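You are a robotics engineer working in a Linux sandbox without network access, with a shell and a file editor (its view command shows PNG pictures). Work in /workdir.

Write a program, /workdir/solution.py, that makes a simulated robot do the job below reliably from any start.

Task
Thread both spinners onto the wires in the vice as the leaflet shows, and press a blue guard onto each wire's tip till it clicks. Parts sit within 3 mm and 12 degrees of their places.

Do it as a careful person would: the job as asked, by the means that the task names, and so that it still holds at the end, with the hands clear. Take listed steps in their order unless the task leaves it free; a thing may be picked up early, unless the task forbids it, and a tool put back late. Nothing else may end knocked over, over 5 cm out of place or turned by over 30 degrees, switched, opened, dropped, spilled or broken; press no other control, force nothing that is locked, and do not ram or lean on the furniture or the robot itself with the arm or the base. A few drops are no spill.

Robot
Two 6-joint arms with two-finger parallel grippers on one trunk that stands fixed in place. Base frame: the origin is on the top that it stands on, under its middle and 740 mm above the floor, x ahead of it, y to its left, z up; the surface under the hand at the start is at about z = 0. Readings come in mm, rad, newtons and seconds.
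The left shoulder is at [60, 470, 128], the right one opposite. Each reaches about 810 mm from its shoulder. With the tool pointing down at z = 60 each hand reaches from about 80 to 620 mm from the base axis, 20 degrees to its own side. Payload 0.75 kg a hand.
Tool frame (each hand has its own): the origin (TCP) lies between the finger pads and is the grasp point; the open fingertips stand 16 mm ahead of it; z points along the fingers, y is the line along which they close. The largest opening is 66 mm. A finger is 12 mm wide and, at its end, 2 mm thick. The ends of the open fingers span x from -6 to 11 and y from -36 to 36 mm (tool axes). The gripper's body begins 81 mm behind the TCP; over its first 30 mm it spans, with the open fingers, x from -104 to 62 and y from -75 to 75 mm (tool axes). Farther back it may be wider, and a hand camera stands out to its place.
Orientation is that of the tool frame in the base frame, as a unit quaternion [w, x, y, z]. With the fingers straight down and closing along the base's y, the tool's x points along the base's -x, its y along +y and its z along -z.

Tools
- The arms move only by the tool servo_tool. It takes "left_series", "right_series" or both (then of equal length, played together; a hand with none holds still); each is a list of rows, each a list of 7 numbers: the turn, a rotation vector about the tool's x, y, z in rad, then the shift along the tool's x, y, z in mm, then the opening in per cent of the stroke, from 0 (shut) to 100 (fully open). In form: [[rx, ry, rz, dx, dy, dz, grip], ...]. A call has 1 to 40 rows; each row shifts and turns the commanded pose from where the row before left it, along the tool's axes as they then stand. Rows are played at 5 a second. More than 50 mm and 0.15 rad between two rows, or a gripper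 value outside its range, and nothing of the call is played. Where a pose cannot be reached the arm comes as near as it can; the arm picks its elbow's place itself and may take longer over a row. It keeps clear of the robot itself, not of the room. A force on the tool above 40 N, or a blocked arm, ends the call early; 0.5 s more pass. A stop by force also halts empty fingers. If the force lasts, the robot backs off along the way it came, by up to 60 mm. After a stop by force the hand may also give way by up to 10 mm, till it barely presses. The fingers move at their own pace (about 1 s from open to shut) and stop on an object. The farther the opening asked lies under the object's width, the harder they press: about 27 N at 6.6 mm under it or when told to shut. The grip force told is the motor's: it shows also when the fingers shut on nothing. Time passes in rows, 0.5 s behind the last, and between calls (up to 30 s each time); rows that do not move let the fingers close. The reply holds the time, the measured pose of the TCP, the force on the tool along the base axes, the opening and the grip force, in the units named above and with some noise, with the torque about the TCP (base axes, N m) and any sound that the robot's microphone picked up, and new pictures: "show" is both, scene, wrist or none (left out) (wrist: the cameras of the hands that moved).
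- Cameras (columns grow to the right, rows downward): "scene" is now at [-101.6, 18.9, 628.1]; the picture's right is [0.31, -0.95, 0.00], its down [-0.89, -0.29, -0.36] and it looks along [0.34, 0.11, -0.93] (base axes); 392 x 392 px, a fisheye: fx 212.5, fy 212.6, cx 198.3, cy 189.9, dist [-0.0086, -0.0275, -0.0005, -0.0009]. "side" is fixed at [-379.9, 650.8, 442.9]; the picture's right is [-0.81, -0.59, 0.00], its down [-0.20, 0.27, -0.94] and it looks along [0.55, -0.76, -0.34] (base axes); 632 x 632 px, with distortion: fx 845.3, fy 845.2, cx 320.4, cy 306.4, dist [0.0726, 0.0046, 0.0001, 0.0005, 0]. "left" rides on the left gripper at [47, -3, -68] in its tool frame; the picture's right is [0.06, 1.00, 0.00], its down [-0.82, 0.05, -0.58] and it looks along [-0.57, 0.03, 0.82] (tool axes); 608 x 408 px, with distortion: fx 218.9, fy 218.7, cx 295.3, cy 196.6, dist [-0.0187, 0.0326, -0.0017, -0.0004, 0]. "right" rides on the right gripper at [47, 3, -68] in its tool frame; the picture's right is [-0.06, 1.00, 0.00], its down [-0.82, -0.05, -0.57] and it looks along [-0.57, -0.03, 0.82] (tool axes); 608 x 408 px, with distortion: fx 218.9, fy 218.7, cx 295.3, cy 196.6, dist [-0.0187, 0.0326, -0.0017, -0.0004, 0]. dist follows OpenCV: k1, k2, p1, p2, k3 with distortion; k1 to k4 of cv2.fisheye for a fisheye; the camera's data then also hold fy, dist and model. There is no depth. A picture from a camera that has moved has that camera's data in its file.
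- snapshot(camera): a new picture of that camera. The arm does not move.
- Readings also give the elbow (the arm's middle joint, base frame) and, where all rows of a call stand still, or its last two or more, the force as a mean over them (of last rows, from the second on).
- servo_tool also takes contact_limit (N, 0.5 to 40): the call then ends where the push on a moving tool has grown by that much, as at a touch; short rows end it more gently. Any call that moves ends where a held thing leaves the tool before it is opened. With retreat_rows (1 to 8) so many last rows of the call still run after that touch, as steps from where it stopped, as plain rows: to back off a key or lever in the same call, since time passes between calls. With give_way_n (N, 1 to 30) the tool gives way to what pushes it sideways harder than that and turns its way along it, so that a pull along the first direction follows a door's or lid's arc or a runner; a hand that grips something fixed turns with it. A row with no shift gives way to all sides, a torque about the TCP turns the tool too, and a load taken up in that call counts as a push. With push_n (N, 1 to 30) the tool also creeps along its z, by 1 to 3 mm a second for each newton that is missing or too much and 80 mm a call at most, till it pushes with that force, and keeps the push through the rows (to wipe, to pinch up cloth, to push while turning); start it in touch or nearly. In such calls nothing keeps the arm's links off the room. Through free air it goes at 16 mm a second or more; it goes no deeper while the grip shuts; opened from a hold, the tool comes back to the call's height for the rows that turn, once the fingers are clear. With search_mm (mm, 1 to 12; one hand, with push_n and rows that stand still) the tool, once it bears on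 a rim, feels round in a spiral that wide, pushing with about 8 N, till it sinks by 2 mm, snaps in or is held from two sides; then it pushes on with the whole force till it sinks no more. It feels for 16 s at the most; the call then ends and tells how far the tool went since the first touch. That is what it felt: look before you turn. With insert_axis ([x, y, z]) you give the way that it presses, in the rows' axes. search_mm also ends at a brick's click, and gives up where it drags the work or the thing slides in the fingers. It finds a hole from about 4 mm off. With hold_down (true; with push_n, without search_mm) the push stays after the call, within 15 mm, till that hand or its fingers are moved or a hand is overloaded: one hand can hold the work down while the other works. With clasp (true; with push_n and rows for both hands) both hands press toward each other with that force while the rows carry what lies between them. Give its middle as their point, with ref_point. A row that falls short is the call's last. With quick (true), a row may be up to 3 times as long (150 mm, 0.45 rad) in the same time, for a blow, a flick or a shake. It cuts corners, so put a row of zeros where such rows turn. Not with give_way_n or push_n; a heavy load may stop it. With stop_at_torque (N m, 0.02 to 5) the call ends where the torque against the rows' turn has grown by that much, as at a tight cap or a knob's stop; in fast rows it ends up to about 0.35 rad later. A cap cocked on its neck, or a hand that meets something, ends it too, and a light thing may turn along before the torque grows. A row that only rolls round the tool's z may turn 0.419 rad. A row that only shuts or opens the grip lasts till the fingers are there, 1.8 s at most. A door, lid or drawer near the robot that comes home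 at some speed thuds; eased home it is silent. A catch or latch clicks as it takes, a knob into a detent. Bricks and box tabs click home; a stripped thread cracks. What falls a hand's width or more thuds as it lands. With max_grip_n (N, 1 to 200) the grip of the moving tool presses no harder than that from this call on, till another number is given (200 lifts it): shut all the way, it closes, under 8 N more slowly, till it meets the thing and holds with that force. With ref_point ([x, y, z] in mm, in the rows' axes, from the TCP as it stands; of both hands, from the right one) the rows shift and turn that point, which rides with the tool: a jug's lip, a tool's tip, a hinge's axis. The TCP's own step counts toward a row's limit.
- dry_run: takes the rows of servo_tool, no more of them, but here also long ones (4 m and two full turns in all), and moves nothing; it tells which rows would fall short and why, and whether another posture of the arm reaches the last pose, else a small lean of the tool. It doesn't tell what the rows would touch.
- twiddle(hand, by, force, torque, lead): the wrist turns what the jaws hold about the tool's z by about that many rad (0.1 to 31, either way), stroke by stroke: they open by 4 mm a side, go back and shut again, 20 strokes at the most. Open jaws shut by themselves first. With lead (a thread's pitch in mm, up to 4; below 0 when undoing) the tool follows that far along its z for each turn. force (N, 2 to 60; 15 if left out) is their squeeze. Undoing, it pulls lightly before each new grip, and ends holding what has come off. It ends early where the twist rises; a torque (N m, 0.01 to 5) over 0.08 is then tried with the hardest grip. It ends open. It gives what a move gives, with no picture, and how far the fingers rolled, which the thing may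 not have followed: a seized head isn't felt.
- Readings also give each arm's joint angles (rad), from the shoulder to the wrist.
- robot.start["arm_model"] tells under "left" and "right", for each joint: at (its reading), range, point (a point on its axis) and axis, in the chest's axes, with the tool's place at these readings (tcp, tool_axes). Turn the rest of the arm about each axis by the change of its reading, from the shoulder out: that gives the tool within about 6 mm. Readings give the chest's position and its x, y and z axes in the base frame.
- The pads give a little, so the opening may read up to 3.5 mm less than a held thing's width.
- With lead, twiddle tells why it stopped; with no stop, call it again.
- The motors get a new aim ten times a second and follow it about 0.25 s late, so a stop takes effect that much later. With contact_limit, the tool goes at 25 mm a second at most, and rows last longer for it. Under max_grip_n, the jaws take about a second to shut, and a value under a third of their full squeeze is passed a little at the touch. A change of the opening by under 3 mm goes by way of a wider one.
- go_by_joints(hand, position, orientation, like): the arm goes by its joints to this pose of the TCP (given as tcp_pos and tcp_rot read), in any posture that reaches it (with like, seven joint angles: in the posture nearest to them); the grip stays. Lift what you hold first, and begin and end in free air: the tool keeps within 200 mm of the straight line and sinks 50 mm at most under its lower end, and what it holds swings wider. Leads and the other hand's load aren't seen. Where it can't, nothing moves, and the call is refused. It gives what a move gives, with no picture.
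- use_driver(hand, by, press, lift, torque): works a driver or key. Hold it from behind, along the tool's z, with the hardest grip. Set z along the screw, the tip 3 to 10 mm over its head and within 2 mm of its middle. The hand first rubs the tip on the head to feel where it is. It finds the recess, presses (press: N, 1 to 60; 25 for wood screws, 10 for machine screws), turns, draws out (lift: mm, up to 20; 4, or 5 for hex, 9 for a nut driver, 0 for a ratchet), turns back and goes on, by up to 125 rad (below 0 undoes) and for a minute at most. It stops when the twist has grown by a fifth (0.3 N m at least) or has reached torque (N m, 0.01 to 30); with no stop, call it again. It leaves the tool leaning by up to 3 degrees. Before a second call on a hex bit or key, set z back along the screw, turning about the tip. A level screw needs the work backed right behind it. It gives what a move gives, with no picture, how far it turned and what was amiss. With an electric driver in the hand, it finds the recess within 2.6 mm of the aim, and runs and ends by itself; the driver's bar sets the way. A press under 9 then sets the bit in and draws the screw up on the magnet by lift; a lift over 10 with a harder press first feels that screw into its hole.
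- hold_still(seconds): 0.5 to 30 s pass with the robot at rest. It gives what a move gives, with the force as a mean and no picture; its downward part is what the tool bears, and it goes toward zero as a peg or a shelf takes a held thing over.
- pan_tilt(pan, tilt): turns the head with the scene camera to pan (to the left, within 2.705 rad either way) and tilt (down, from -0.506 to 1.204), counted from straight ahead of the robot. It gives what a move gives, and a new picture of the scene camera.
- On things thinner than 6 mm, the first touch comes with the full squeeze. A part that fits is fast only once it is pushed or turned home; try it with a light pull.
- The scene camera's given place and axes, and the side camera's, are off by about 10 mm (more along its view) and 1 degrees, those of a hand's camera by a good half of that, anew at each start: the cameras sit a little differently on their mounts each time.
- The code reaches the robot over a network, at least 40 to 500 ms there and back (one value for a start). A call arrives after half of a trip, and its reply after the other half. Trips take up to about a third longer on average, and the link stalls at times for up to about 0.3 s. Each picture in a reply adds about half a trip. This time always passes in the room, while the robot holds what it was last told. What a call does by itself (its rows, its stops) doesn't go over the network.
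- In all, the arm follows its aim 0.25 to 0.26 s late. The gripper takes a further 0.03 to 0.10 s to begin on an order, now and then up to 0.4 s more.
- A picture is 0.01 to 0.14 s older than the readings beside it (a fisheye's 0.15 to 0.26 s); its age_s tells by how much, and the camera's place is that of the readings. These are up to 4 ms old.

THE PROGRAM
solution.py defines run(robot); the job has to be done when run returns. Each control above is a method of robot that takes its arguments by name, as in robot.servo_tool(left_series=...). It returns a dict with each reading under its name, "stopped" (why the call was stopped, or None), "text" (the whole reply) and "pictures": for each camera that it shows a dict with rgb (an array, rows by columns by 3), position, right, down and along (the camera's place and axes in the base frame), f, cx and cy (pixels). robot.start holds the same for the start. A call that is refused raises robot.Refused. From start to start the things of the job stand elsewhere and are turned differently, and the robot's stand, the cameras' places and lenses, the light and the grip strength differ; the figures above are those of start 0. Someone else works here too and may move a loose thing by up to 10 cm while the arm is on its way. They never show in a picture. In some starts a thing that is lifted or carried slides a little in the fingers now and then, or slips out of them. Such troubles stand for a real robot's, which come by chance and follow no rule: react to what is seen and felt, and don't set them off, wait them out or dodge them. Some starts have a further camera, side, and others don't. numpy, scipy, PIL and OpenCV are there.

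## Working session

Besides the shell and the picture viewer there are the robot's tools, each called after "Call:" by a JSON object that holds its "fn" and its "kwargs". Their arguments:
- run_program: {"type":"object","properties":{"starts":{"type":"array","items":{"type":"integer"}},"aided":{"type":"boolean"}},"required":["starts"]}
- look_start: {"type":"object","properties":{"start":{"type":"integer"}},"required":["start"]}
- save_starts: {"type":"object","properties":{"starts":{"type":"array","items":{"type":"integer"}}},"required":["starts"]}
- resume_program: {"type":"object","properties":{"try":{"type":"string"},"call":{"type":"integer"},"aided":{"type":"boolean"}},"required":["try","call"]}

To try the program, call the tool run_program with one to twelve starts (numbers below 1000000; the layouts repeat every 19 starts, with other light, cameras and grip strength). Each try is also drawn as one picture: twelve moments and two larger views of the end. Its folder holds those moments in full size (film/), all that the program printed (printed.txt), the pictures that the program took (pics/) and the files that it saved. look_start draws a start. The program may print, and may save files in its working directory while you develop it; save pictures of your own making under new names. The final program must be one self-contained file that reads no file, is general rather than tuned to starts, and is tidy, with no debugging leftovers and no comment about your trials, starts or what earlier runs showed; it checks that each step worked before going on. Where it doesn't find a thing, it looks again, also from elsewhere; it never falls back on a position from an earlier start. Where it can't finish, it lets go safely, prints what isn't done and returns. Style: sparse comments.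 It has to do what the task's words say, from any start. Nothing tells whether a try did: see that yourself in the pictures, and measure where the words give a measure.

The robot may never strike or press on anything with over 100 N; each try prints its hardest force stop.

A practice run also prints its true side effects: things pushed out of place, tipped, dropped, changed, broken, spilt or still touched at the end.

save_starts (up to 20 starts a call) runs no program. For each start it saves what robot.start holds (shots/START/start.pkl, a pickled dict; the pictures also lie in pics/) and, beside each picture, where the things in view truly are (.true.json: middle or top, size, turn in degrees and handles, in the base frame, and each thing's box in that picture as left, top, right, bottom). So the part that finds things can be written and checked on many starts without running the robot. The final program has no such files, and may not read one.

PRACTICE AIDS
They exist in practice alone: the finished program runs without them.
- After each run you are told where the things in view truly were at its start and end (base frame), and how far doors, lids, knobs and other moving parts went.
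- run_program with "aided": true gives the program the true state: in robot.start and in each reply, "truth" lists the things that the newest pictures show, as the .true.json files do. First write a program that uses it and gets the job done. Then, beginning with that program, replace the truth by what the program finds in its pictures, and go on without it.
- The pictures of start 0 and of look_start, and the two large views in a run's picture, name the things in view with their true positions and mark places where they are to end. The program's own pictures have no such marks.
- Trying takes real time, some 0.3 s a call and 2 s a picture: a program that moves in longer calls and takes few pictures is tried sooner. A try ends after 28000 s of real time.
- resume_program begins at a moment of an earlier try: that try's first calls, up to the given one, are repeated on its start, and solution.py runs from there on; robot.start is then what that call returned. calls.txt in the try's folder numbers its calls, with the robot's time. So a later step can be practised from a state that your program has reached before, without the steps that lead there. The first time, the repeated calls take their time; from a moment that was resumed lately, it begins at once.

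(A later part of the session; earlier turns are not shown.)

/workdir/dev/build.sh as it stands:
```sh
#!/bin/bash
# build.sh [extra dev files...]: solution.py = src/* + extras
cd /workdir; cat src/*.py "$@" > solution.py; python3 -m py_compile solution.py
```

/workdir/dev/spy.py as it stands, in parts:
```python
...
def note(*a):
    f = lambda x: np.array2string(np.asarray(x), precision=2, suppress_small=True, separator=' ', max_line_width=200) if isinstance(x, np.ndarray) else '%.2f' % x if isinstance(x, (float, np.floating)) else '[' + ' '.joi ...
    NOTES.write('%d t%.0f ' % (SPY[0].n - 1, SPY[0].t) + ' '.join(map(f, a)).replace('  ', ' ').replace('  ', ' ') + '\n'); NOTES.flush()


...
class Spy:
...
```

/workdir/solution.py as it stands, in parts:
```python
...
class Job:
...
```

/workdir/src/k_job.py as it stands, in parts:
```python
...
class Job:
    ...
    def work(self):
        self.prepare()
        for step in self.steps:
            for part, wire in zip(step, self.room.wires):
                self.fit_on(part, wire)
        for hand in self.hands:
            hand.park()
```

```bash
cd /workdir && cat src/e_parts.py src/f_room.py src/g_hand.py
```

```text
class Shape:
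    """A kind of part about its middle, the bore along z: convex pieces, and the ends that show a hole."""

    def __init__(self, profile, polar=False, holes=(-1, 1), wings=False):
        self.profile, self.polar, self.holes, self.wings = np.array(profile, float), polar, holes, wings
        self.radius, self.half = self.profile.max(0)
        self.pieces = [lathe(profile, 32)]
        inset = max(self.half - 0.7 * self.radius, 0)
        self.rods = [(-inset * EZ, inset * EZ, self.radius + 0.3)]
        if wings:
            x = [4.5, 7, 10, 13, 16, 19, 21.5, 23.5, 24.4]
            wide = [1.7, 3.6, 5.2, 6.05, 6.46, 6.2, 5.1, 3, 0.5]
            wing = carry(frame(rot(EX * PITCH)), [(a, s * b, z) for a, b in zip(x, wide) for s in (-1, 1) for z in (-0.4, 0.4)])
            self.pieces += [wing, wing * [-1, -1, 1]]
            self.rods += [(s * 14 * EX, s * 19 * EX, 5.6) for s in (-1, 1)] + [(-12 * EX, 12 * EX, 3)]
        self.vertices = np.vstack(self.pieces)

    def resting(self, R, place):
        return frame(R, [*place[:2], floor_at(place) - (self.vertices @ R[2]).min()])

    def attitudes(self, headings):
        """The ways in which it may rest on a level surface."""
        if self.wings:
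            return [rot(EZ * h) @ rot(EX * roll) for h in headings for roll in (0, 0.6, -0.6, 1.6)]
        tilts = (1.75, -1.75) if self.polar else (1.57,) if self.half > self.radius else (0.8, 1.57, 2.35)
        return [np.eye(3), rot(EX * np.pi)][:1 + self.polar] + [rot(EZ * h) @ rot(EY * t) for h in headings for t in tilts]


def barrel(half):
    return Shape([(7 - 2.6 * t * t, half * t) for t in np.linspace(-1, 1, 9)])


PITCH, BORE = 0.585, 2.55
SHAPES = {'bead': Shape([(np.sqrt(6.4 ** 2 - z * z), z) for z in np.linspace(-5, 5, 9)]),
          'sleeve': Shape([(5, -9), (5, 9)]), 'brass body': barrel(13), 'silver body': barrel(10),
          'bell': Shape([(8.8, -6.5), (8.8, -4), (8.5, -1), (7.6, 2), (6.1, 4.7), (4, 6.5)], polar=True),
          'blade': Shape([(4.7, -6), (4.7, 6)], wings=True),
          'guard': Shape([(5.7, -8), (6, -6), (6, 5), (4, 8)], polar=True, holes=(-1,))}
HUES = {'red': (1.15, 0.35), 'orange': (0.92, 1.16), 'yellow': (0.31, 1.7), 'brass': (0.41, 1.15), 'green': (-0.3, 0.8),
        'blue': (-0.22, -0.4), 'white': (0.17, 0.25), 'black': (0.25, 0.33), 'silver': (0.21, 0.33)}
LEAFLET = [('red sleeve', 'green sleeve'), ('black bead', 'white bead'), ('brass body', 'silver body'),
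           ('yellow bead', 'orange bead'), ('brass bell', 'yellow bead'), ('red bead', 'brass blade'),
           ('silver blade', 'black bead'), ('red bead', 'blue guard'), ('blue guard',)]


def hue(colour):
    return colour[..., :2] - colour[..., 1:]


class Part:
    """T is its pose in the kit's frame while it rests, `grip` its pose in the tool frame while it is held."""

    def __init__(self, name):
        self.name, (self.colour, self.kind) = name, name.split()
        self.shape = SHAPES.get(name) or SHAPES[self.kind]
        self.T, self.grip, self.taken, self.on_peg = None, None, None, False
        self.views, self.last_seen, self.inspected, self.lay = [], np.zeros(3), False, np.eye(3)

    def rods(self):
        return [(carry(self.T, a), carry(self.T, b), r) for a, b, r in self.shape.rods]

    def balls(self):
        return np.array([[*carry(self.grip, p), r] for a, b, r in self.shape.rods for p in np.linspace(a, b, 3)])

    def cue(self, inner, outer):
        step = ramp(np.linalg.norm(inner - outer, axis=-1), 0.05, 0.25)
        if self.colour == 'silver' or self.colour in ('white', 'black') and self.grip is not None:
            return step
        if self.colour == 'black':
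            return ramp((outer - inner).mean(-1), 0.08, 0.35)
        if self.colour == 'white':
            return np.maximum(ramp((inner - outer)[..., 2], 0.03, 0.2), 0.3 * step)
        toward = (unit(HUES[self.colour] - hue(outer)) * hue(inner - outer)).sum(-1)
        return np.maximum(ramp(toward, 0.03, 0.22), 0.2 * step)

    def edges(self, view, T, reach):
        pieces, groups = [carry(T, piece) for piece in self.shape.pieces], []
        rings = [view.project(piece[view.hull(piece)]) for piece in pieces] if self.shape.wings else []
        for i, piece in enumerate(pieces):
            points, tangents = outline(view, piece, 1.5)
            free = np.ones(len(points), bool)
            for ring in rings[:i] + rings[i + 1:]:
                side, to = np.roll(ring, -1, 0) - ring, view.project(points)[:, None] - ring
                free &= (side[:, 0] * to[..., 1] - side[:, 1] * to[..., 0]).min(1) < 0
            groups.append(Edges(view, points[free], tangents[free], self.cue, reach))
        circle = lathe([(1, 0)], 20) @ T[:3, :3].T
        for end, (radius, z) in zip((-1, 1), self.shape.profile[[0, -1]]):
            middle, normal = carry(T, z * EZ), end * T[:3, 2]
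            distance = np.linalg.norm(view.eye - middle)
            if reach <= 4 and end in self.shape.holes and (view.eye - middle) @ normal > 0.35 * distance:
                rims = (BORE, radius)[:1 + (distance < 130 or self.colour in ('silver', 'brass'))]
                spokes = circle[::1 + (distance > 130)]
                groups += [Edges(view, middle + r * spokes, np.cross(spokes, normal), any_step, min(reach, 3)) for r in rims]
        return [g for g in groups if g.count]

    def fit(self, views, guess, spread, reaches, T=None):
        """The pose that lays the part on its edges in the views, the share of them that match, and its covariance."""
        stiffness = np.linalg.inv(spread) if np.ndim(spread) == 2 else np.diag(np.asarray(spread, float) ** -2)
        T, share, information = guess if T is None else T, 0, 0
        for reach in reaches:
            groups = [g for view in views for g in self.edges(view, T, reach)]
            if sum(g.count for g in groups) < 12:
                return T, 0, np.linalg.inv(stiffness)
            step, information, match = settle(groups, [g.motion(T[:3, 3]) for g in groups], gap(guess, T), stiffness,
                                              narrowing(reach))
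            T, share = nudge(T, step), match.mean()
        return T, share, np.linalg.inv(stiffness + information)

    def tint(self, views, T):
        """The colour that the views show where the part would be."""
        colours = [np.zeros((0, 3))]
        for view in views:
            inside = np.zeros_like(view.hidden)
            for piece in self.shape.pieces:
                view.paint(inside, carry(T, piece))
            colours.append(view.rgb[(cv2.erode(inside, None) > 0) & (view.hidden == 0)])
        colours = np.vstack(colours)
        return np.log(np.median(colours, 0) + 12) if len(colours) else np.zeros(3)

    def takes(self, colour):
        """Whether a colour can be this part's."""
        off = {name: np.linalg.norm((hue(colour) - h) * [1.5, 1]) for name, h in HUES.items()}
        return off[self.colour] < min(off.values()) + (0.3 if self.colour in ('brass', 'yellow') else 0.15)

    def upright(self, T):
        return abs(T[2, 2]) > 0.99 and not self.shape.wings

    def rest(self, views, starts, reaches, loose=4.0):
        """The best of some resting poses, fitted to the views, with its share of matching edges."""
        found = []
        for T in starts:
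            upright = self.upright(T)
            spread = [loose, loose, 0.4, 0.01, 0.01, 0.01] if upright else [loose, loose, 1.5, 0.2, 0.2, 0.3]
            T, share, _ = self.fit(views, T, spread, reaches)
            if upright and loose > 2:
                T, share, _ = self.fit(views, T, spread, reaches)
            found.append((T, share + 0.03 * (upright and T[2, 2] > 0)))
        note('  rest', self.name, [(round(float(f[1]), 2), int(np.degrees(np.arccos(np.clip(f[0][2, 2], -1, 1))))) for f in sorted(found, key=lambda f: -f[1])[:4]]) if loose < 4 else 0
        return max(found, key=lambda f: f[1])


def to_rods(points, a, b, radius):
    """Distance from each point to the nearest of some capsules."""
    d = b - a
    length = (d * d).sum(-1) + 1e-9
    along = points @ d.T - (a * d).sum(-1)
    t = np.clip(along / length, 0, 1)
    square = (points * points).sum(-1)[..., None] - 2 * points @ a.T + (a * a).sum(-1) - t * (2 * along - t * length)
    return (np.sqrt(np.maximum(square, 0)) - radius).min(-1)


def to_box(points, low, high):
    return np.linalg.norm(points - np.clip(points, low, high), axis=-1)


def floor_at(point):
    if np.all((point[:2] > VICE[0]) & (point[:2] < VICE[1])):
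        return VICE_TOP + 1
    return BOARD_TOP if np.all(np.abs(point[:2]) < BOARD) else 0


class Wire:
    def __init__(self, name):
        self.name, self.tip, self.stack = name, WIRES[name], []

    def top(self):
        return COLLET_TOP + sum(2 * part.shape.half for part in self.stack)

    def at(self, z, R=np.eye(3)):
        return frame(R, [*self.tip[:2], z])

    def rods(self):
        return [(self.at(60)[:3, 3], self.tip - EZ, 1.2)]


class Room:
    """What the arms must keep clear of, in the kit's frame."""

    def __init__(self, base, parts):
        self.base, self.parts, self.wires = base, parts, [Wire(name) for name in WIRES]
        self.leaflet = np.array([160.0, 0.0])

    def rods(self, skip, fixed):
        rods = [([u, v, 9], [u, v, 13], 4.5) for u, v in PEGS] + [([u, v, 9], [u, v, 25], 1) for u, v in PEGS]
        rods += [([u, v, 38], [u, v, 56], 10.5) for u, v, _ in WIRES.values()]
        mast = ((0, 0, 0), (0, 0, 42), 48), ((0, 0, 40), (0, 0, 95), 38), ((0, 0, 90), (-110, 0, 600), 22)
        columns = [((60, y, 0), (60, y, 115), 62) for y in (-470, 470)]
        rods += [(carry(self.base, a), carry(self.base, b), r) for a, b, r in (*mast, *columns)]
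        things = self.wires + [part for part in self.parts if part.T is not None and not fixed]
        rods += [rod for thing in things if thing not in skip for rod in thing.rods()]
        return [np.array(column, float) for column in zip(*rods)]

    def distance(self, points, skip=(), fixed=False):
        u, v, z = np.moveaxis(points, -1, 0)
        x, y, _ = np.moveaxis(carry(inverse(self.base), points), -1, 0)
        ahead = self.leaflet[0] + self.leaflet[1] * v - u
        boxes = (([*-BOARD, -9], [*BOARD, BOARD_TOP]), ([*VICE[0], 0], [*VICE[1], VICE_TOP + 1]),
                 ([185, -620, 0], [500, -262, 100]), ([185, 232, 0], [500, 620, 85]),
                 ([50, -620, 0], [175, -465, 40]), ([55, 445, 0], [175, 620, 40]))
        return np.min([z, v + 600, 480 - u, 640 - z, to_rods(points, *self.rods(skip, fixed)),
                       *(to_box(points, *box) for box in boxes),
                       np.max([0.89 * ahead + 0.45 * z, z - 270, v - 220, -245 - v], 0),
                       np.maximum(np.hypot(x - 60, abs(y) - 470) - 108, z - 25)], 0)


class Trouble(Exception):
    """A step that didn't work and has to be planned anew."""


class Hand:
    """One arm with its gripper and camera; it learns the arm's errors from every picture of the kit."""

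    def __init__(self, robot, name, room):
        self.robot, self.name, self.room = robot, name, room
        s = 1 if name == 'right' else -1
        self.sign, self.shoulder = np.array([s, 1, 1, s, 1, s]), np.array([60, -470 * s, 128.0])
        self.root = room.base @ frame(p=self.shoulder)
        self.errors = np.zeros(18)
        self.doubt = np.diag(np.r_[15, 15, 2, 0.005, 0.006, 0.015, 0.01, 0.007, 0.008, 0.03, 0.03, 0.04,
                                   0.5, 0.5, 0.7, 0.004, 0.004, 0.004] ** 2)
        self.mount = inverse(self.read(robot.start)) @ camera_frame(robot.start['pictures'][name])
        self.rest = backward(frame(tool_axes(np.pi, 0), [210, 100 * s, 140]))
        self.aim, self.in_step = self.q + sag(self.q), False
        self.goal, self.lag, self.sense, self.rounds = np.zeros(6), np.zeros(6), np.ones(6), 0
        self.opening, self.load, self.other = OPEN, None, None

    def read(self, reply):
        w, x, y, z = reply[self.name + '_tcp_rot']
        T = frame(Rotation.from_quat([x, y, z, w]).as_matrix(), reply[self.name + '_tcp_pos'])
        q = np.delete(reply[self.name + '_joint angles'], 2) * self.sign
        weight = 1 / np.array([0.06] * 3 + [0.0008] * 3)
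        miss = gap(frame(p=-self.shoulder) @ T, forward(q)) * weight
        self.q = q + np.linalg.lstsq(np.vstack([jacobian(q) * weight[:, None], np.eye(6) / 0.0004]),
                                     np.r_[miss, np.zeros(6)], rcond=None)[0]
        self.width = reply[self.name + '_width']
        return T

    def pose(self, q=None, errors=None):
        q, e = self.q if q is None else q, self.errors if errors is None else errors
        return nudge(self.root, e[:6]) @ forward(q + e[6:12]) @ nudge(np.eye(4), e[12:])

    def posture(self, T):
        e = self.errors
        q = backward(inverse(nudge(self.root, e[:6])) @ T @ inverse(nudge(np.eye(4), e[12:])))
        if q is not None and all(np.all((a > LOW) & (a < HIGH)) for a in (q, q - e[6:12])):
            return q - e[6:12]
        return None

    def balls(self, postures, opening=None):
        """Centres and radii of spheres that cover the gripper, what it holds, and the arm."""
        axes, elbow, wrist, tcp = links(np.atleast_2d(postures) + self.errors[6:12])
        balls = hand_balls(opening or max(self.width, self.opening))
        if self.load and not opening:
            balls = np.vstack([balls, self.load.balls()])
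        t = np.linspace(0, 1, 7)[:, None]
        centres = np.concatenate([tcp[:, None] + balls[:, :3] @ axes[5].transpose(0, 2, 1),
                                  elbow[:, None] * (1 - t) + wrist[:, None] * t,
                                  (axes[1] @ (280 * EZ))[:, None] * t[4:]], 1)
        return carry(nudge(self.root, self.errors[:6]), centres), np.r_[balls[:, 3], [36] * 10]

    def clearance(self, postures, opening=None, skip=(), alone=False):
        """Free room round the arm at each posture; the bulky parts count as nearer than the fingers."""
        centres, radii = self.balls(postures, opening)
        radii = radii + 3 * (radii > 15)
        free = (self.room.distance(centres, skip) - radii).min(1)
        if not alone:
            theirs, sizes = self.other.balls(self.other.q)
            free = np.minimum(free, (to_rods(centres, theirs[0], theirs[0], sizes) - radii).min(1))
        folded = np.linalg.norm(centres[:, 3, None] - centres[:, -10:-4], axis=-1).min(1) < 55
        return np.where(folded, -1, free)

    def look(self, picture, q=None):
        """The picture as a view placed by the kit's edges; the arm's errors are learnt on the way."""
        q = self.q if q is None else q
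        guess = self.pose(q) @ self.mount
        rates = np.array([gap(self.pose(q, self.errors + 1e-5 * e) @ self.mount, guess) for e in np.eye(18)]).T / 1e-5
        spread = rates @ self.doubt @ rates.T + np.diag(np.array([0.6] * 3 + [0.0025] * 3) ** 2)
        view = self.view(picture, guess, self.width)
        blur = np.sqrt(np.trace(spread[:3, :3])) + 220 * np.sqrt(np.trace(spread[3:, 3:]))
        reaches = [r for r in (44, 30, 16, 8) if r < 2.5 * blur] + [4, 3]
        beads = [p.T[:3, 3] for p in self.room.parts if p.on_peg]
        information, view.matched = locate(view, np.linalg.inv(spread), reaches, beads)
        if view.matched > 30:
            gain = self.doubt @ rates.T
            self.errors = self.errors + gain @ np.linalg.solve(spread, gap(view.T, guess))
            self.doubt = self.doubt - gain @ np.linalg.solve(np.eye(6) + information @ spread, information) @ gain.T
        view.tool = view.T @ inverse(self.mount)
        view.slack = self.pose(q) @ inverse(view.tool)
        keep(T=view.T, tool=view.tool, q=q, hand=self.name, width=self.width, matched=view.matched, load=self.load and (self.load.name, self.load.grip), sum=int(np.sum(picture['rgb'], dtype=np.int64)))
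        return view

    def view(self, picture, T, opening):
        view = View(picture, T)
        for side in (-1, 1):
            for piece in finger(side, opening):
                view.paint(view.hidden, carry(T @ inverse(self.mount), piece), 2)
        return view

    def snap(self):
        return self.look(self.play([], show=True)['pictures'][self.name])

    def play(self, postures, show=False, wait=0, **options):
        """Command the postures one to a row; gives the last reply."""
        if not self.in_step:
            self.resync()
        poses = [forward(q) for q in (self.aim, *postures)]
        steps = [inverse(a) @ b for a, b in zip(poses, poses[1:])] + [np.eye(4)] * (wait + show)
        rows = [[*rotvec(T[:3, :3]).tolist(), *T[:3, 3].tolist(), float(100 * self.opening / OPEN)] for T in steps]
        while rows:
            last = {'show': 'wrist'} if show and len(rows) <= 40 else {}
            reply = self.robot.servo_tool(**{self.name + '_series': rows[:40]}, **last, **options)
            rows = rows[40:]
            self.read(reply)
            self.other.read(reply)
            if reply['stopped']:
                self.aim, self.in_step = self.q + sag(self.q), False
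                raise Trouble(reply['stopped'])
        self.aim = postures[-1] if len(postures) else self.aim
        return reply

    def resync(self):
        """Make the commanded pose known again, by ordering the arm to where it is."""
        T = forward(self.aim)
        x, y, z, w = Rotation.from_matrix(T[:3, :3]).as_quat().tolist()
        self.read(self.robot.go_by_joints(hand=self.name, position=(T[:3, 3] + self.shoulder).tolist(),
                                          orientation=[w, x, y, z], like=np.insert(self.aim * self.sign, 2, 0).tolist()))
        self.in_step = True

    def lifted(self, q, height=250):
        T = self.pose(q)
        for rise in np.linspace(max(height - T[2, 3], 0), 0, 8):
            above = self.posture(frame(p=rise * EZ) @ T)
            if above is not None:
                return above
        return q

    def route(self, start, goal, margin, tries):
        """Postures that lead from start to goal through free air; None if none are found."""
        ends = self.clearance([start, goal])

        def free(way):
            path = stride(way, 0.35)
            tcp = links(path)[3]
            room = np.minimum(*(e - 1.5 + 0.2 * np.linalg.norm(tcp - p, axis=1) for e, p in zip(ends, tcp[[0, -1]])))
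            return np.all(self.clearance(path) >= np.minimum(margin, room))

        a, b = self.lifted(start), self.lifted(goal)
        low_a, low_b = (self.lifted(q, self.pose(q)[2, 3] + 50) for q in (start, goal))
        ways = [[], [low_b], [low_a], [low_a, low_b], [b], [a], [a, b], [a, self.rest, b]]
        rng = np.random.default_rng(0)
        for _ in range(tries):
            spread = rng.uniform(0.2, 1) * np.array([0.5, 0.5, 0.5, 0.6, 0.5, 1])
            via = [np.clip(q + rng.normal(0, spread) - [0, 0.2, -0.1, 0, 0, 0], LOW, HIGH) for q in (a, (a + b) / 2, b)]
            ways.append([[a, low_a][rng.integers(2)], *[via[1:2], via[::2]][rng.integers(2)], [b, low_b][rng.integers(2)]])
        return next(([start, *way, goal] for way in ways if free([start, *way, goal])), None)

    def travel(self, goal, show=False, margin=18):
        start = self.aim - sag(self.aim)
        way = self.route(start, goal, margin, 0)
        if way is None and not self.other.parked():
            self.other.park()
        way = way or self.route(start, goal, margin, 40) or self.route(start, goal, margin / 2, 150)
        if way is None:
            raise Trouble('no free way for the %s arm' % self.name)
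        reply = self.play([q + sag(q) for q in stride(way)[1:]], show)
        return self.look(reply['pictures'][self.name]) if show else reply

    def reachable(self, T):
        q = self.posture(T)
        if q is None:
            raise Trouble('out of reach of the %s arm' % self.name)
        return q

    def approach(self, target, up, tolerance, tries=7):
        """Come down onto a pose, again and again, till the command allows for the joints' friction."""
        goal = self.reachable(target)
        way = goal - self.reachable(frame(p=16 * up) @ target)
        if np.abs(goal - self.goal).max() > 0.03:
            self.sense, self.lag, self.rounds = np.where(way < 0, -1, 1), np.zeros(6), 0
        self.goal, drag = goal, self.sense * FRICTION
        for _ in range(tries):
            end = goal + sag(goal) + self.lag + drag
            top = end - self.sense * np.maximum(way * self.sense, 0.012) - 2 * drag
            self.play([*stride([self.aim, (self.aim + top) / 2, top])[1:], top, (top + end) / 2, end], wait=1)
            miss = (self.pose() - target)[:3, 3]
            note('approach', miss, 1e3 * (goal - self.q))
            if np.linalg.norm(miss - (miss @ up) * up) < tolerance and abs(miss @ up) < 1.5 + tolerance:
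                break
            self.rounds += 1
            self.lag = self.lag + max(0.9 / self.rounds, 0.4) * np.clip(goal - self.q, -0.025, 0.025)

    def glide(self, shift, step=4.0, **options):
        """Go on in a straight line from where the last approach or glide ended."""
        start, count = self.pose(self.goal), int(np.linalg.norm(shift) / step) + 1
        path = np.array([self.reachable(frame(p=shift * t) @ start) for t in np.linspace(0, 1, count + 1)])
        sense = np.clip(np.gradient(path, axis=0) * count / np.linalg.norm(shift) / 0.0003, -1, 1)
        bias = sense * FRICTION + np.maximum(sense * self.sense, 0) * self.lag
        self.goal = path[-1]
        return self.play([q + sag(q) + b for q, b in zip(path, bias)], **options)

    def grip(self, opening, **options):
        """Move the fingers, with the joints' commands in the middle of their friction."""
        self.play([self.q + sag(self.q)])
        self.opening = opening
        self.play([], wait=1, **options)
        self.goal, self.lag = self.q, np.zeros(6)

    def rise(self, height):
        """Go straight up from where the hand is, as far toward that height as the arm reaches."""
        self.goal, self.lag = self.q, np.zeros(6)
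        shift = self.pose(self.lifted(self.q, height))[2, 3] - self.pose()[2, 3]
        if shift > 2:
            self.glide(shift * EZ, 8)

    def vantage(self, point, slope, distance, seen_from=()):
        """A posture near the present one from which the open hand's camera sees a point, `slope` off the vertical."""
        options = []
        for azimuth in np.arange(0, 360, 20) * DEG:
            ray = rot(EZ * azimuth) @ rot(EY * slope) @ EZ
            again = sum(3 * ramp(unit(eye - point) @ ray, 0.6, 1) for eye in seen_from)
            for turn, tilt in ((0, 0), (0, 0.35), (0.5, 0.2), (-0.5, 0.2), (np.pi, 0)):
                R = tool_axes(azimuth + turn, 0.85 + slope if turn == np.pi else 0.6 - slope + tilt)
                q = self.posture(frame(R, point + distance * ray - R @ self.mount[:3, 3]))
                if q is not None:
                    options.append((np.abs(q - self.q) @ [2, 2, 2, 1, 1, 0.5] + again + abs(turn) % np.pi + tilt, q, ray))
        for _, q, ray in sorted(options, key=lambda option: option[0]):
            sight_line = point + np.linspace(25, distance, 20)[:, None] * ray
            if self.clearance(q, OPEN, alone=True)[0] > 14 and self.room.distance(sight_line).min() > 4:
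                return q
        return None

    def parked(self):
        return np.abs(self.q - self.rest).max() < 0.1

    def park(self):
        start = self.aim - sag(self.aim)
        way = self.route(start, self.rest, 18, 40) or self.route(start, self.rest, 8, 150)
        if way is None:
            raise Trouble('no free way for the %s arm' % self.name)
        self.play([q + sag(q) for q in stride(way)[1:]])


def sag(q):
    """What a command needs on top of a posture to bear the arm's weight."""
    return np.array([0, -3.4e-5 * np.hypot(*links(q)[2][:2]), -0.009, 0, 0, 0])
```

```bash
cd /workdir && cat src/h_survey.py src/i_find.py src/j_plan.py; cat dev/spy.py dev/rv.py dev/logs.py dev/h.py
```

```text
def calibrate(hand):
    """Look at the kit from three postures, to learn the camera's mount and the arm's errors."""
    side, shots = np.sign(hand.shoulder[1]), []
    for u, v, heading, lean in ((-60, 230, 180, 0), (-60, 110, 180 - 50 * side, 5), (-20, 200, 180 + 50 * side, -5)):
        for back in np.linspace(0, 1, 6):
            place = np.array([u, side * v, 260.0])
            goal = hand.posture(frame(tool_axes(heading * DEG, lean * DEG), place + back * (hand.pose(hand.rest)[:3, 3] - place)))
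            if goal is not None and hand.clearance(goal)[0] > 35:
                hand.travel(goal, margin=35)
                shots.append((hand.play([], show=True)['pictures'][hand.name], hand.q))
                break
    bright = dict(shots[0][0], rgb=np.max([picture['rgb'] for picture, _ in shots], 0))
    hand.mount, fit = fit_mount(View(bright, hand.mount), hand.mount)
    views = [hand.look(*shot) for shot in shots]
    return fit > 0.5 and min(view.matched for view in views) > 80


def sight(view, points):
    """How well a view shows things at these points, from 0 to 1."""
    ray = view.eye - points
    distance = np.linalg.norm(ray, axis=-1)
    over_vice = np.zeros(len(points), bool)
    for z in (20, VICE_TOP + 3):
        passing = points + ray * (np.maximum(z - points[:, 2], 0) / ray[:, 2])[:, None]
        over_vice |= np.all((passing[:, :2] > VICE[0] - 5) & (passing[:, :2] < VICE[1] + 5), 1) & (points[:, 2] < VICE_TOP)
    seen = np.all([view.shows(view.project(points + d), 8) for d in 12 * np.array([EX, -EX, EY, -EY])], 0)
    return seen * ~over_vice * ramp(distance, 380, 230) * ramp(ray[:, 2] / distance, 0.5, 0.8)


def plan_survey(hands, points, rng, most):
    """Postures whose pictures together show the points several times over."""
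    options = []
    for hand in hands:
        probe = hand.view(hand.robot.start['pictures'][hand.name], hand.mount, OPEN)
        for _ in range(250):
            place = points[rng.integers(len(points))] * [1, 1, 0] + rng.normal(0, [70, 70, 0]) + rng.uniform(110, 230) * EZ
            toward = hand.root[:3, 3] - place
            heading = np.arctan2(toward[1], toward[0]) + rng.uniform(-1.6, 1.6)
            q = hand.posture(frame(tool_axes(heading, rng.uniform(0, 0.45)), place))
            if q is not None and q[2] > 0.6 and hand.clearance(q, alone=True)[0] > 25:
                probe.T = hand.pose(q) @ hand.mount
                options.append((hand, q, sight(probe, points)))
    chosen, covered = [], np.zeros(len(points))
    while options and len(chosen) < most:
        gains = [(shown * 0.4 ** covered).mean() for _, _, shown in options]
        if max(gains) < 0.012:
            break
        hand, q, shown = options.pop(int(np.argmax(gains)))
        chosen.append((hand, q))
        covered += shown
    return chosen


def survey(hands, points, rng, most):
    chosen, views = plan_survey(hands, points, rng, most), []
    for hand in hands:
        todo = [q for h, q in chosen if h is hand]
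        while todo:
            q = todo.pop(int(np.argmin([np.abs(q - hand.q) @ [3, 3, 3, 1, 1, 1] for q in todo])))
            if hand.clearance(q)[0] < 25:
                hand.other.park()
            views.append(hand.travel(q, show=True))
    return views


def best_views(views, point, count):
    rated = sorted(((sight(view, point[None])[0], i) for i, view in enumerate(views)), reverse=True)
    return [views[i] for quality, i in rated[:count] if quality > 0.25 * rated[0][0] > 0]


def from_above(views, points, measure):
    """Mean over the views of something measured on their pictures of a level grid."""
    total, weight = 0, 0.15
    for view in views:
        shown = cv2.resize(sight(view, points[::3, ::3].reshape(-1, 3)).reshape(points[::3, ::3].shape[:2]), points.shape[1::-1])
        if shown.any():
            total, weight = total + shown * measure(np.log(sample(view.rgb, view.project(points)) + 12)), weight + shown
    return np.float32(total / weight + np.zeros(points.shape[:2]))


def find_leaflet(views):
    """The foot of the leaflet as u = a + b v."""
    u, v = np.mgrid[140:245:1.0, -200:170:2.0]
    rise = from_above(views, np.dstack([u, v, 0 * u + 2]), lambda c: np.clip(np.gradient(c[..., 0], axis=0), -0.06, 0.06))
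    lines = np.mgrid[155:230:1.0, -0.07:0.071:0.005].reshape(2, -1).T
    score = sample(rise, np.dstack(np.broadcast_arrays(np.arange(u.shape[1]), lines @ [np.ones(u.shape[1]), v[0]] - 140))).mean(1)
    return lines[np.argmax(score)] if score.max() > 0.012 else None


def oddness(colour):
    coarse = np.clip((colour - 2.4) * 78, 0, 255).astype(np.uint8)
    return np.sqrt(np.minimum(np.linalg.norm(np.float32(coarse) - cv2.medianBlur(coarse, 19), axis=-1) / 78, 0.6))


def spots(views, room, on_vice):
    """Places where something small lies, each with how plain it is and the best middle and heading for a blade."""
    cell, corner = 1.5, np.array([-260, -460])
    u, v = np.mgrid[corner[0]:230:cell, corner[1]:460:cell]
    points = np.dstack([u, v, 0 * u + (VICE_TOP + 7 if on_vice else 11)])
    odd = cv2.GaussianBlur(from_above(views, points, oddness) ** 2, (0, 0), 2)
    odd -= np.maximum(*(median_filter(odd, size) for size in ((1, 71), (71, 1))))
    for place in [*PEGS, *(p.T[:2, 3] for p in room.parts if p.T is not None)]:
        odd *= ramp(np.hypot(u - place[0], v - place[1]), 4, 9)
    peaks = (odd == cv2.dilate(odd, np.ones((9, 9)))) & (odd > 0.1)
    peaks &= (u < room.leaflet[0] + room.leaflet[1] * v - 7) | (abs(v + 12) > 245)
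    peaks &= on_vice == (to_box(points[..., :2], *VICE) == 0)
    bars = np.mgrid[-15:16:3, -15:16:3, 0:np.pi:np.pi / 12].reshape(3, -1).T
    along = np.linspace(-22, 22, 12)[:, None] * np.c_[np.cos(bars[:, 2]), np.sin(bars[:, 2])][:, None]
    for place, plain in sorted(zip(points[peaks], odd[peaks]), key=lambda peak: -peak[1])[:40]:
        if room.distance(place + 12 * EZ, fixed=True) > 4:
            cover = sample(odd, ((place[:2] + bars[:, None, :2] + along - corner) / cell)[..., ::-1])
            yield place, plain, bars[np.argmax(np.sqrt(np.maximum(cover, 0)).mean(1))] + [*place[:2], 0]


def award(claims, room, wanted):
    """Give each wanted part the best pose claimed for its name where no other part lies."""
    for _, name, T, views in sorted(claims, key=lambda claim: -claim[0]):
        part = next((p for p in wanted if p.name == name and p.T is None), None)
        rods = [rod for p in room.parts if p.T is not None for rod in p.rods()]
        if part and not (rods and to_rods(T[None, :3, 3], *map(np.array, zip(*rods)))[0] < 4):
            part.T, part.views, part.last_seen, part.inspected = T, views, T[:3, 3], False


def find_beads(views, room, wanted):
    beads, claims = [part for part in wanted if part.kind == 'bead' and part.T is None], []
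    for u, v in PEGS:
        place = frame(p=[u, v, BEAD_Z])
        near = best_views(views, place[:3, 3], 4)
        for part in {part.name: part for part in beads}.values():
            if near and part.takes(part.tint(near, place)):
                share = part.fit(near, place, [1, 1, 0.3, 0.01, 0.01, 0.01], (4, 3))[1]
                claims += [(share, part.name, place, near)] * int(share > 0.28)
    award(claims, room, beads)
    for part in beads:
        part.on_peg = part.T is not None


def find_parts(views, room, wanted):
    find_beads(views, room, wanted)
    kinds, claims = {part.name: part for part in wanted if part.T is None}.values(), []
    for place, plain, bar in [*spots(views, room, False), *spots(views, room, True)]:
        near = best_views(views, place, 4)
        colour = Part('white bead').tint(near, frame(p=place))
        for part in kinds:
            shape = part.shape
            middle, headings = (bar, bar[2:]) if shape.wings else (place, np.arange(4) * np.pi / 4)
            starts = [shape.resting(R, middle) for R in shape.attitudes(headings)]
            if near and (part.takes(colour) or part.takes(part.tint(near, starts[0]))):
                T, share = part.rest(near, starts, (7, 4, 3))
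                if share > 0.33 and share + plain > 0.56 and part.takes(part.tint(near, T)):
                    claims.append((share + min(plain, 0.25) + 0.2 * shape.wings, part.name, T, near))
    award(claims, room, wanted)


class Grasp:
    """A way to take a resting part. `axes` are the tool's in the part's frame, `held` the same once the fingers
    have squared it, with the part right way up for the wire."""

    def __init__(self, part, axes, held, gape):
        self.choice, T, shape = (axes, held, gape), part.T, part.shape
        R = T[:3, :3] @ axes
        self.width = np.ptp(shape.vertices @ held[:, 1] if abs(held[0, 1]) > 0.5 else shape.pieces[0] @ held[:, 1])
        self.opening = min(self.width + gape, OPEN)
        self.up = unit(EZ - R[2, 1] * R[:, 1])
        self.tool = frame(R, T[:3, 3] - R @ PINCH)
        tips = carry(self.tool, [(x, y * (self.opening + 3) / 2, FINGERTIP) for x in (-1.6, 8.3) for y in (-1, 0, 1)])
        self.short = max(0, *(floor_at(tip) + 1.5 - tip[2] for tip in tips))
        self.tool[:3, 3] += self.short * self.up
        self.grip = frame(held.T, carry(inverse(self.tool), T[:3, 3]) * [1, 0, 1])
        self.hover = (carry(T, shape.pieces[0]) @ self.up).max() - (tips @ self.up).min() - self.short + 3
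        self.threads = abs(held[2, 1]) < 0.5
        slant, lean = np.arctan2(R[2, 0], -R[2, 2]), np.arctan2(held[2, 0], -held[2, 2])
        squaring = np.arccos(min(abs(axes[:, 1] @ held[:, 1]), 1)) * shape.wings
        self.cost = ((slant - 0.2) ** 2 + 0.5 * (lean - 0.35) ** 2 * self.threads + 0.1 * self.short + 2 * abs(R[2, 1])
                     + 3 * squaring + 3 * (self.width > 30) + 0.3 * (14 - gape))

    def at(self, height):
        return frame(p=height * self.up) @ self.tool


def grasps(part):
    shape, R = part.shape, part.T[:3, :3]
    level = np.arctan2(R[2, 1], R[2, 0]) if not shape.wings and abs(R[2, 2]) < 0.99 else 0
    choices = []
    for heading in level + np.arange(0, 360, 90 if shape.wings else 15) * DEG:
        for lean in np.arange(-128, 129, 8) * DEG:
            held = tool_axes(heading, lean)
            by_hub = shape.wings and abs(held[1, 1]) > 0.5
            for held in [held, rot(EX * np.pi / 2) @ held][:1 + by_hub]:
                for flip in (0, np.pi)[:2 - shape.polar]:
                    for roll in (0, -0.2, 0.2, -0.4, 0.4)[:5 if by_hub else 1]:
                        axes = rot((EX if shape.wings else rot(EZ * level)[:, 1]) * (flip + roll)) @ held
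                        if R[2] @ axes[:, 2] < -0.72 and abs(R[2] @ axes[:, 1]) < (0.45 if shape.wings else 0.14):
                            choices.append((axes, held))
    found = [Grasp(part, axes, held, gape) for axes, held in choices for gape in (14, 8)]
    return sorted((grasp for grasp in found if grasp.short < 4.5), key=lambda grasp: grasp.cost)


def strain(postures):
    """A cost for coming near the joints' limits."""
    return (ramp(np.minimum(postures - LOW, HIGH - postures), 0.3, 0) ** 2).sum(-1).max()


def pick_cost(hand, part, grasp):
    postures = []
    for height in (0, 5, grasp.hover, grasp.hover + 18, grasp.hover + 40):
        postures.append(hand.posture(grasp.at(height)))
        if postures[-1] is None:
            return np.inf
    free = hand.clearance(postures, grasp.opening, [part], alone=True)
    if free[0] < 0.3 or free[1:].min() < 2:
        return np.inf
    return grasp.cost + strain(np.array(postures)) + 2 * ramp(free[1], 6, 2) + 2 * ramp(free[2:].min(), 14, 2) ** 2


def thread_ways(hand, part, grip, width, wire):
    """Ways to bring a held part down a wire, as (cost, the part's axes, height of its middle when it is let go)."""
    shape, ways = part.shape, []
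    seat = wire.tip[2] - 4 if part.kind == 'guard' else wire.top() + shape.half + (1 if shape.wings else 4)
    heights = np.r_[wire.tip[2] + shape.half + np.array([35, 4]), np.linspace(wire.tip[2] - shape.half - 6, seat, 12)]
    if part.kind == 'guard' or seat > heights[2]:
        heights = np.r_[heights[:2], seat]
    bulk = hand_balls(width)
    bulk = bulk[bulk[:, 1] == 0]
    for yaw in np.arange(90, 450, 180 if shape.wings else 15) * DEG:
        postures = []
        for z in heights:
            tool = wire.at(z, rot(EZ * yaw)) @ inverse(grip)
            q = hand.posture(tool)
            if q is None or (to_rods(carry(tool, bulk[:, :3]), *map(np.array, zip(*wire.rods()))) - bulk[:, 3]).min() < 8:
                break
            postures.append(q)
        if len(postures) >= 3:
            free = hand.clearance(postures, width + 10, [wire, part, *wire.stack], alone=True)
            count = int(np.argmin(np.r_[free, 0] > 6))
            if count == len(heights) or count >= 3 and not shape.wings:
                fall = heights[count - 1] - seat
                cost = strain(np.array(postures[:count])) + ramp(free[:count].min(), 25, 6) ** 2 + (fall / 60) ** 2
                ways.append((cost, rot(EZ * yaw), heights[count - 1]))
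    return sorted(ways, key=lambda way: way[0])


def choose(hands, part, wire):
    """The cheapest hand and grasp that take the part from where it lies onto the wire (with no wire: anywhere)."""
    best, onward = (np.inf, None, None), {}
    for grasp in grasps(part):
        for hand in hands:
            key = hand, tuple(np.round(grasp.choice[1][2], 2)), grasp.width > 30
            if grasp.cost + onward.get(key, 0) >= best[0] or wire and not grasp.threads:
                continue
            cost = pick_cost(hand, part, grasp)
            if wire and cost < best[0] and key not in onward:
                ways = thread_ways(hand, part, grasp.grip, grasp.width, wire)
                onward[key] = ways[0][0] if ways else np.inf
            if cost + onward.get(key, 0) < best[0]:
                best = cost + onward.get(key, 0), hand, grasp
    return best[1:]


import os, pickle, time
NOTES = open('notes.txt', 'w')
SPY = []


def note(*a):
    f = lambda x: np.array2string(np.asarray(x), precision=2, suppress_small=True, separator=' ', max_line_width=200) if isinstance(x, np.ndarray) else '%.2f' % x if isinstance(x, (float, np.floating)) else '[' + ' '.join(map(f, x)) + ']' if isinstance(x, (list, tuple)) else str(x)
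    NOTES.write('%d t%.0f ' % (SPY[0].n - 1, SPY[0].t) + ' '.join(map(f, a)).replace('  ', ' ').replace('  ', ' ') + '\n'); NOTES.flush()


def keep(**kw):
    pickle.dump(dict(kw, n=SPY[0].n - 1), SPY[0].extra); SPY[0].extra.flush()


class Spy:
    def __init__(self, robot):
        self.robot, self.Refused, self.start = robot, robot.Refused, robot.start
        self.file = open('log.pkl', 'wb'); self.extra = open('extra.pkl', 'wb'); self.n = 0; self.t = 0; SPY.append(self)
        self.keep('start', {}, robot.start)

    def keep(self, name, kw, r):
        r = dict(r); pics = {}; self.t = r.get('t', self.t)
        for c, p in r.get('pictures', {}).items():
            pics[c] = dict(p, rgb=None, sum=int(np.asarray(p['rgb'], np.int64).sum()))
        r['pictures'] = pics
        pickle.dump(dict(r, name=name, kw=kw, n=self.n), self.file); self.file.flush(); self.n += 1
        if r.get('stopped') or 'heard' in r.get('text', ''): note('!!', r.get('stopped'), [l for l in r['text'].split('\n') if 'heard' in l])

    def __getattr__(self, name):
        def call(**kw):
            r = getattr(self.robot, name)(**kw); self.keep(name, kw, r); return r
        return call
from dev.h import *
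def looks(run):
    """views of a job run: dict call number -> View"""
    L=load(run); f=open('/workdir/runs/'+run+'/extra.pkl','rb'); by={p['sum']:(r,p) for r in L for p in r.get('pictures',{}).values()}; out={}
    while True:
        try: d=pickle.load(f)
        except EOFError: break
        if 'sum' in d and d['sum'] in by: r,p=by[d['sum']]; out[r['n']]=dict(d,pic=p,reply=r)
    return L,out
def mk(d):
    v=View(pic(d['pic']),d['T']); v.tool=d['tool']
    for side in (-1,1):
        for P in finger(side,d['width']): v.paint(v.hidden,carry(v.tool,P),2)
    return v
def draw(v,part,T,im,M=None,col=(255,0,255)):
    for piece in part.shape.pieces:
        P=outline(v,carry(T,piece),1.0)[0]
        for x,y in (M(v.project(P)) if M else v.project(P)):
            if 0<=x<im.shape[1]-1 and 0<=y<im.shape[0]-1: im[int(round(y)),int(round(x))]=col
if __name__=='__main__':
    L,D=looks(sys.argv[1]); ns=[int(a) for a in sys.argv[4:]]
    mont([pic(D[n]['pic'])['rgb'] for n in ns],int(sys.argv[2]),float(sys.argv[3]),labels=ns)
import pickle,glob,os,cv2,numpy as np
def load(d,rgb=True):
    """replies of a try, with the pictures filled in from pics/"""
    d=d if '/' in d else '/workdir/runs/'+d
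    out=[];f=open(d+'/log.pkl','rb')
    while True:
        try: out.append(pickle.load(f))
        except EOFError: break
    if rgb:
        idx=d+'/index.pkl'
        if os.path.exists(idx): ix=pickle.load(open(idx,'rb'))
        else:
            ix={int(cv2.imread(p).astype(np.int64).sum()):os.path.basename(p) for p in glob.glob(d+'/pics/*.png')}; pickle.dump(ix,open(idx,'wb'))
        for r in out:
            for c,p in r.get('pictures',{}).items():
                p['file']=d+'/pics/'+ix[p['sum']] if p['sum'] in ix else None
    return out
def pic(p): return dict(p,rgb=cv2.imread(p['file'])[:,:,::-1].copy())
def mont(ims,cols,sc=1,out='/workdir/v/a.png',labels=None):
    ims=[cv2.resize(np.ascontiguousarray(i[:,:,::-1]) if i.ndim==3 else cv2.cvtColor(i,cv2.COLOR_GRAY2BGR),None,fx=sc,fy=sc,interpolation=cv2.INTER_CUBIC if sc>=1 else cv2.INTER_AREA) if sc!=1 else (np.ascontiguousarray(i[:,:,::-1]) if i.ndim==3 else cv2.cvtColor(i,cv2.COLOR_GRAY2BGR)) for i in ims]
    for i,l in zip(ims,labels or []): cv2.putText(i,str(l),(3,12),0,.42,(255,255,255),1)
    H=max(i.shape[0] for i in ims); W=max(i.shape[1] for i in ims)
    ims=[cv2.copyMakeBorder(i,0,H-i.shape[0],0,W-i.shape[1],0) for i in ims]
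    while len(ims)%cols: ims.append(ims[0]*0)
    cv2.imwrite(out,np.vstack([np.hstack(ims[i:i+cols]) for i in range(0,len(ims),cols)]))
def first(r): return pic(list(r['pictures'].values())[0])
import sys,glob,os,pickle,time
sys.path.insert(0,'/workdir/dev')
from logs import *
for f in sorted(glob.glob('/workdir/src/*.py')): exec(compile(open(f).read(),f,'exec'),globals())
note=lambda *a:None; keep=lambda **k:None
np.set_printoptions(precision=2,suppress=True,linewidth=170)
CS=(3,4,8,9,12,13,14,16)
def kit0(L):
    X0=[t['centre'][0] for t in L[0]['truth'] if t['name']=='white bead'][0]; return frame(p=[X0-23,-51,0])
def crop(im,c,r):
    im=cv2.copyMakeBorder(im,2*r,2*r,2*r,2*r,0); x,y=np.clip(np.round(c).astype(int),-r,np.array(im.shape[1::-1])-3*r)+2*r; return im[y-r:y+r,x-r:x+r]
def views(): return pickle.load(open('/workdir/data/views.pkl','rb'))
def mkview(d):
    v=View(pic(d['pic']),d['T'])
    for side in (-1,1):
        for P in finger(side,d['w']): v.paint(v.hidden,carry(v.T@inverse(d['M']),P),2)
    return v
def aim(v,p,half=16,n=128,up=None):
    """perspective-free patch looking at p, z up"""
    z=unit(p-v.eye); x=unit(np.cross(z,EZ if up is None else up)); y=np.cross(z,x); g=np.linspace(-half,half,n)
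    uv=v.project(p+g[None,:,None]*x+g[:,None,None]*y).astype(np.float32)
    return np.clip(cv2.remap(v.rgb,uv,None,cv2.INTER_CUBIC),0,255).astype(np.uint8)
```

```bash
cd /workdir && cat > dev/x3.py <<'EOF'


def run(robot):
    import traceback
    try:
        Job(Spy(robot)).work()
        note('DONE')
    except Exception:
        note('CRASH', traceback.format_exc())
        print(traceback.format_exc()[-600:])
EOF
dev/build.sh dev/spy.py dev/x3.py && echo built
df -h /workdir | tail -1; du -sh runs; ls runs | tail -20
```

```text
built
/dev/vda        252G  2.4G   79G   3% /
480M	runs
008_start8
008_start9
009_start0
009_start3
009_start4
009_start6
010_start1
010_start12
010_start13
010_start14
010_start16
010_start18
010_start2
010_start5
010_start8
010_start9
011_start0
011_start1
012_start0
012_start5
```

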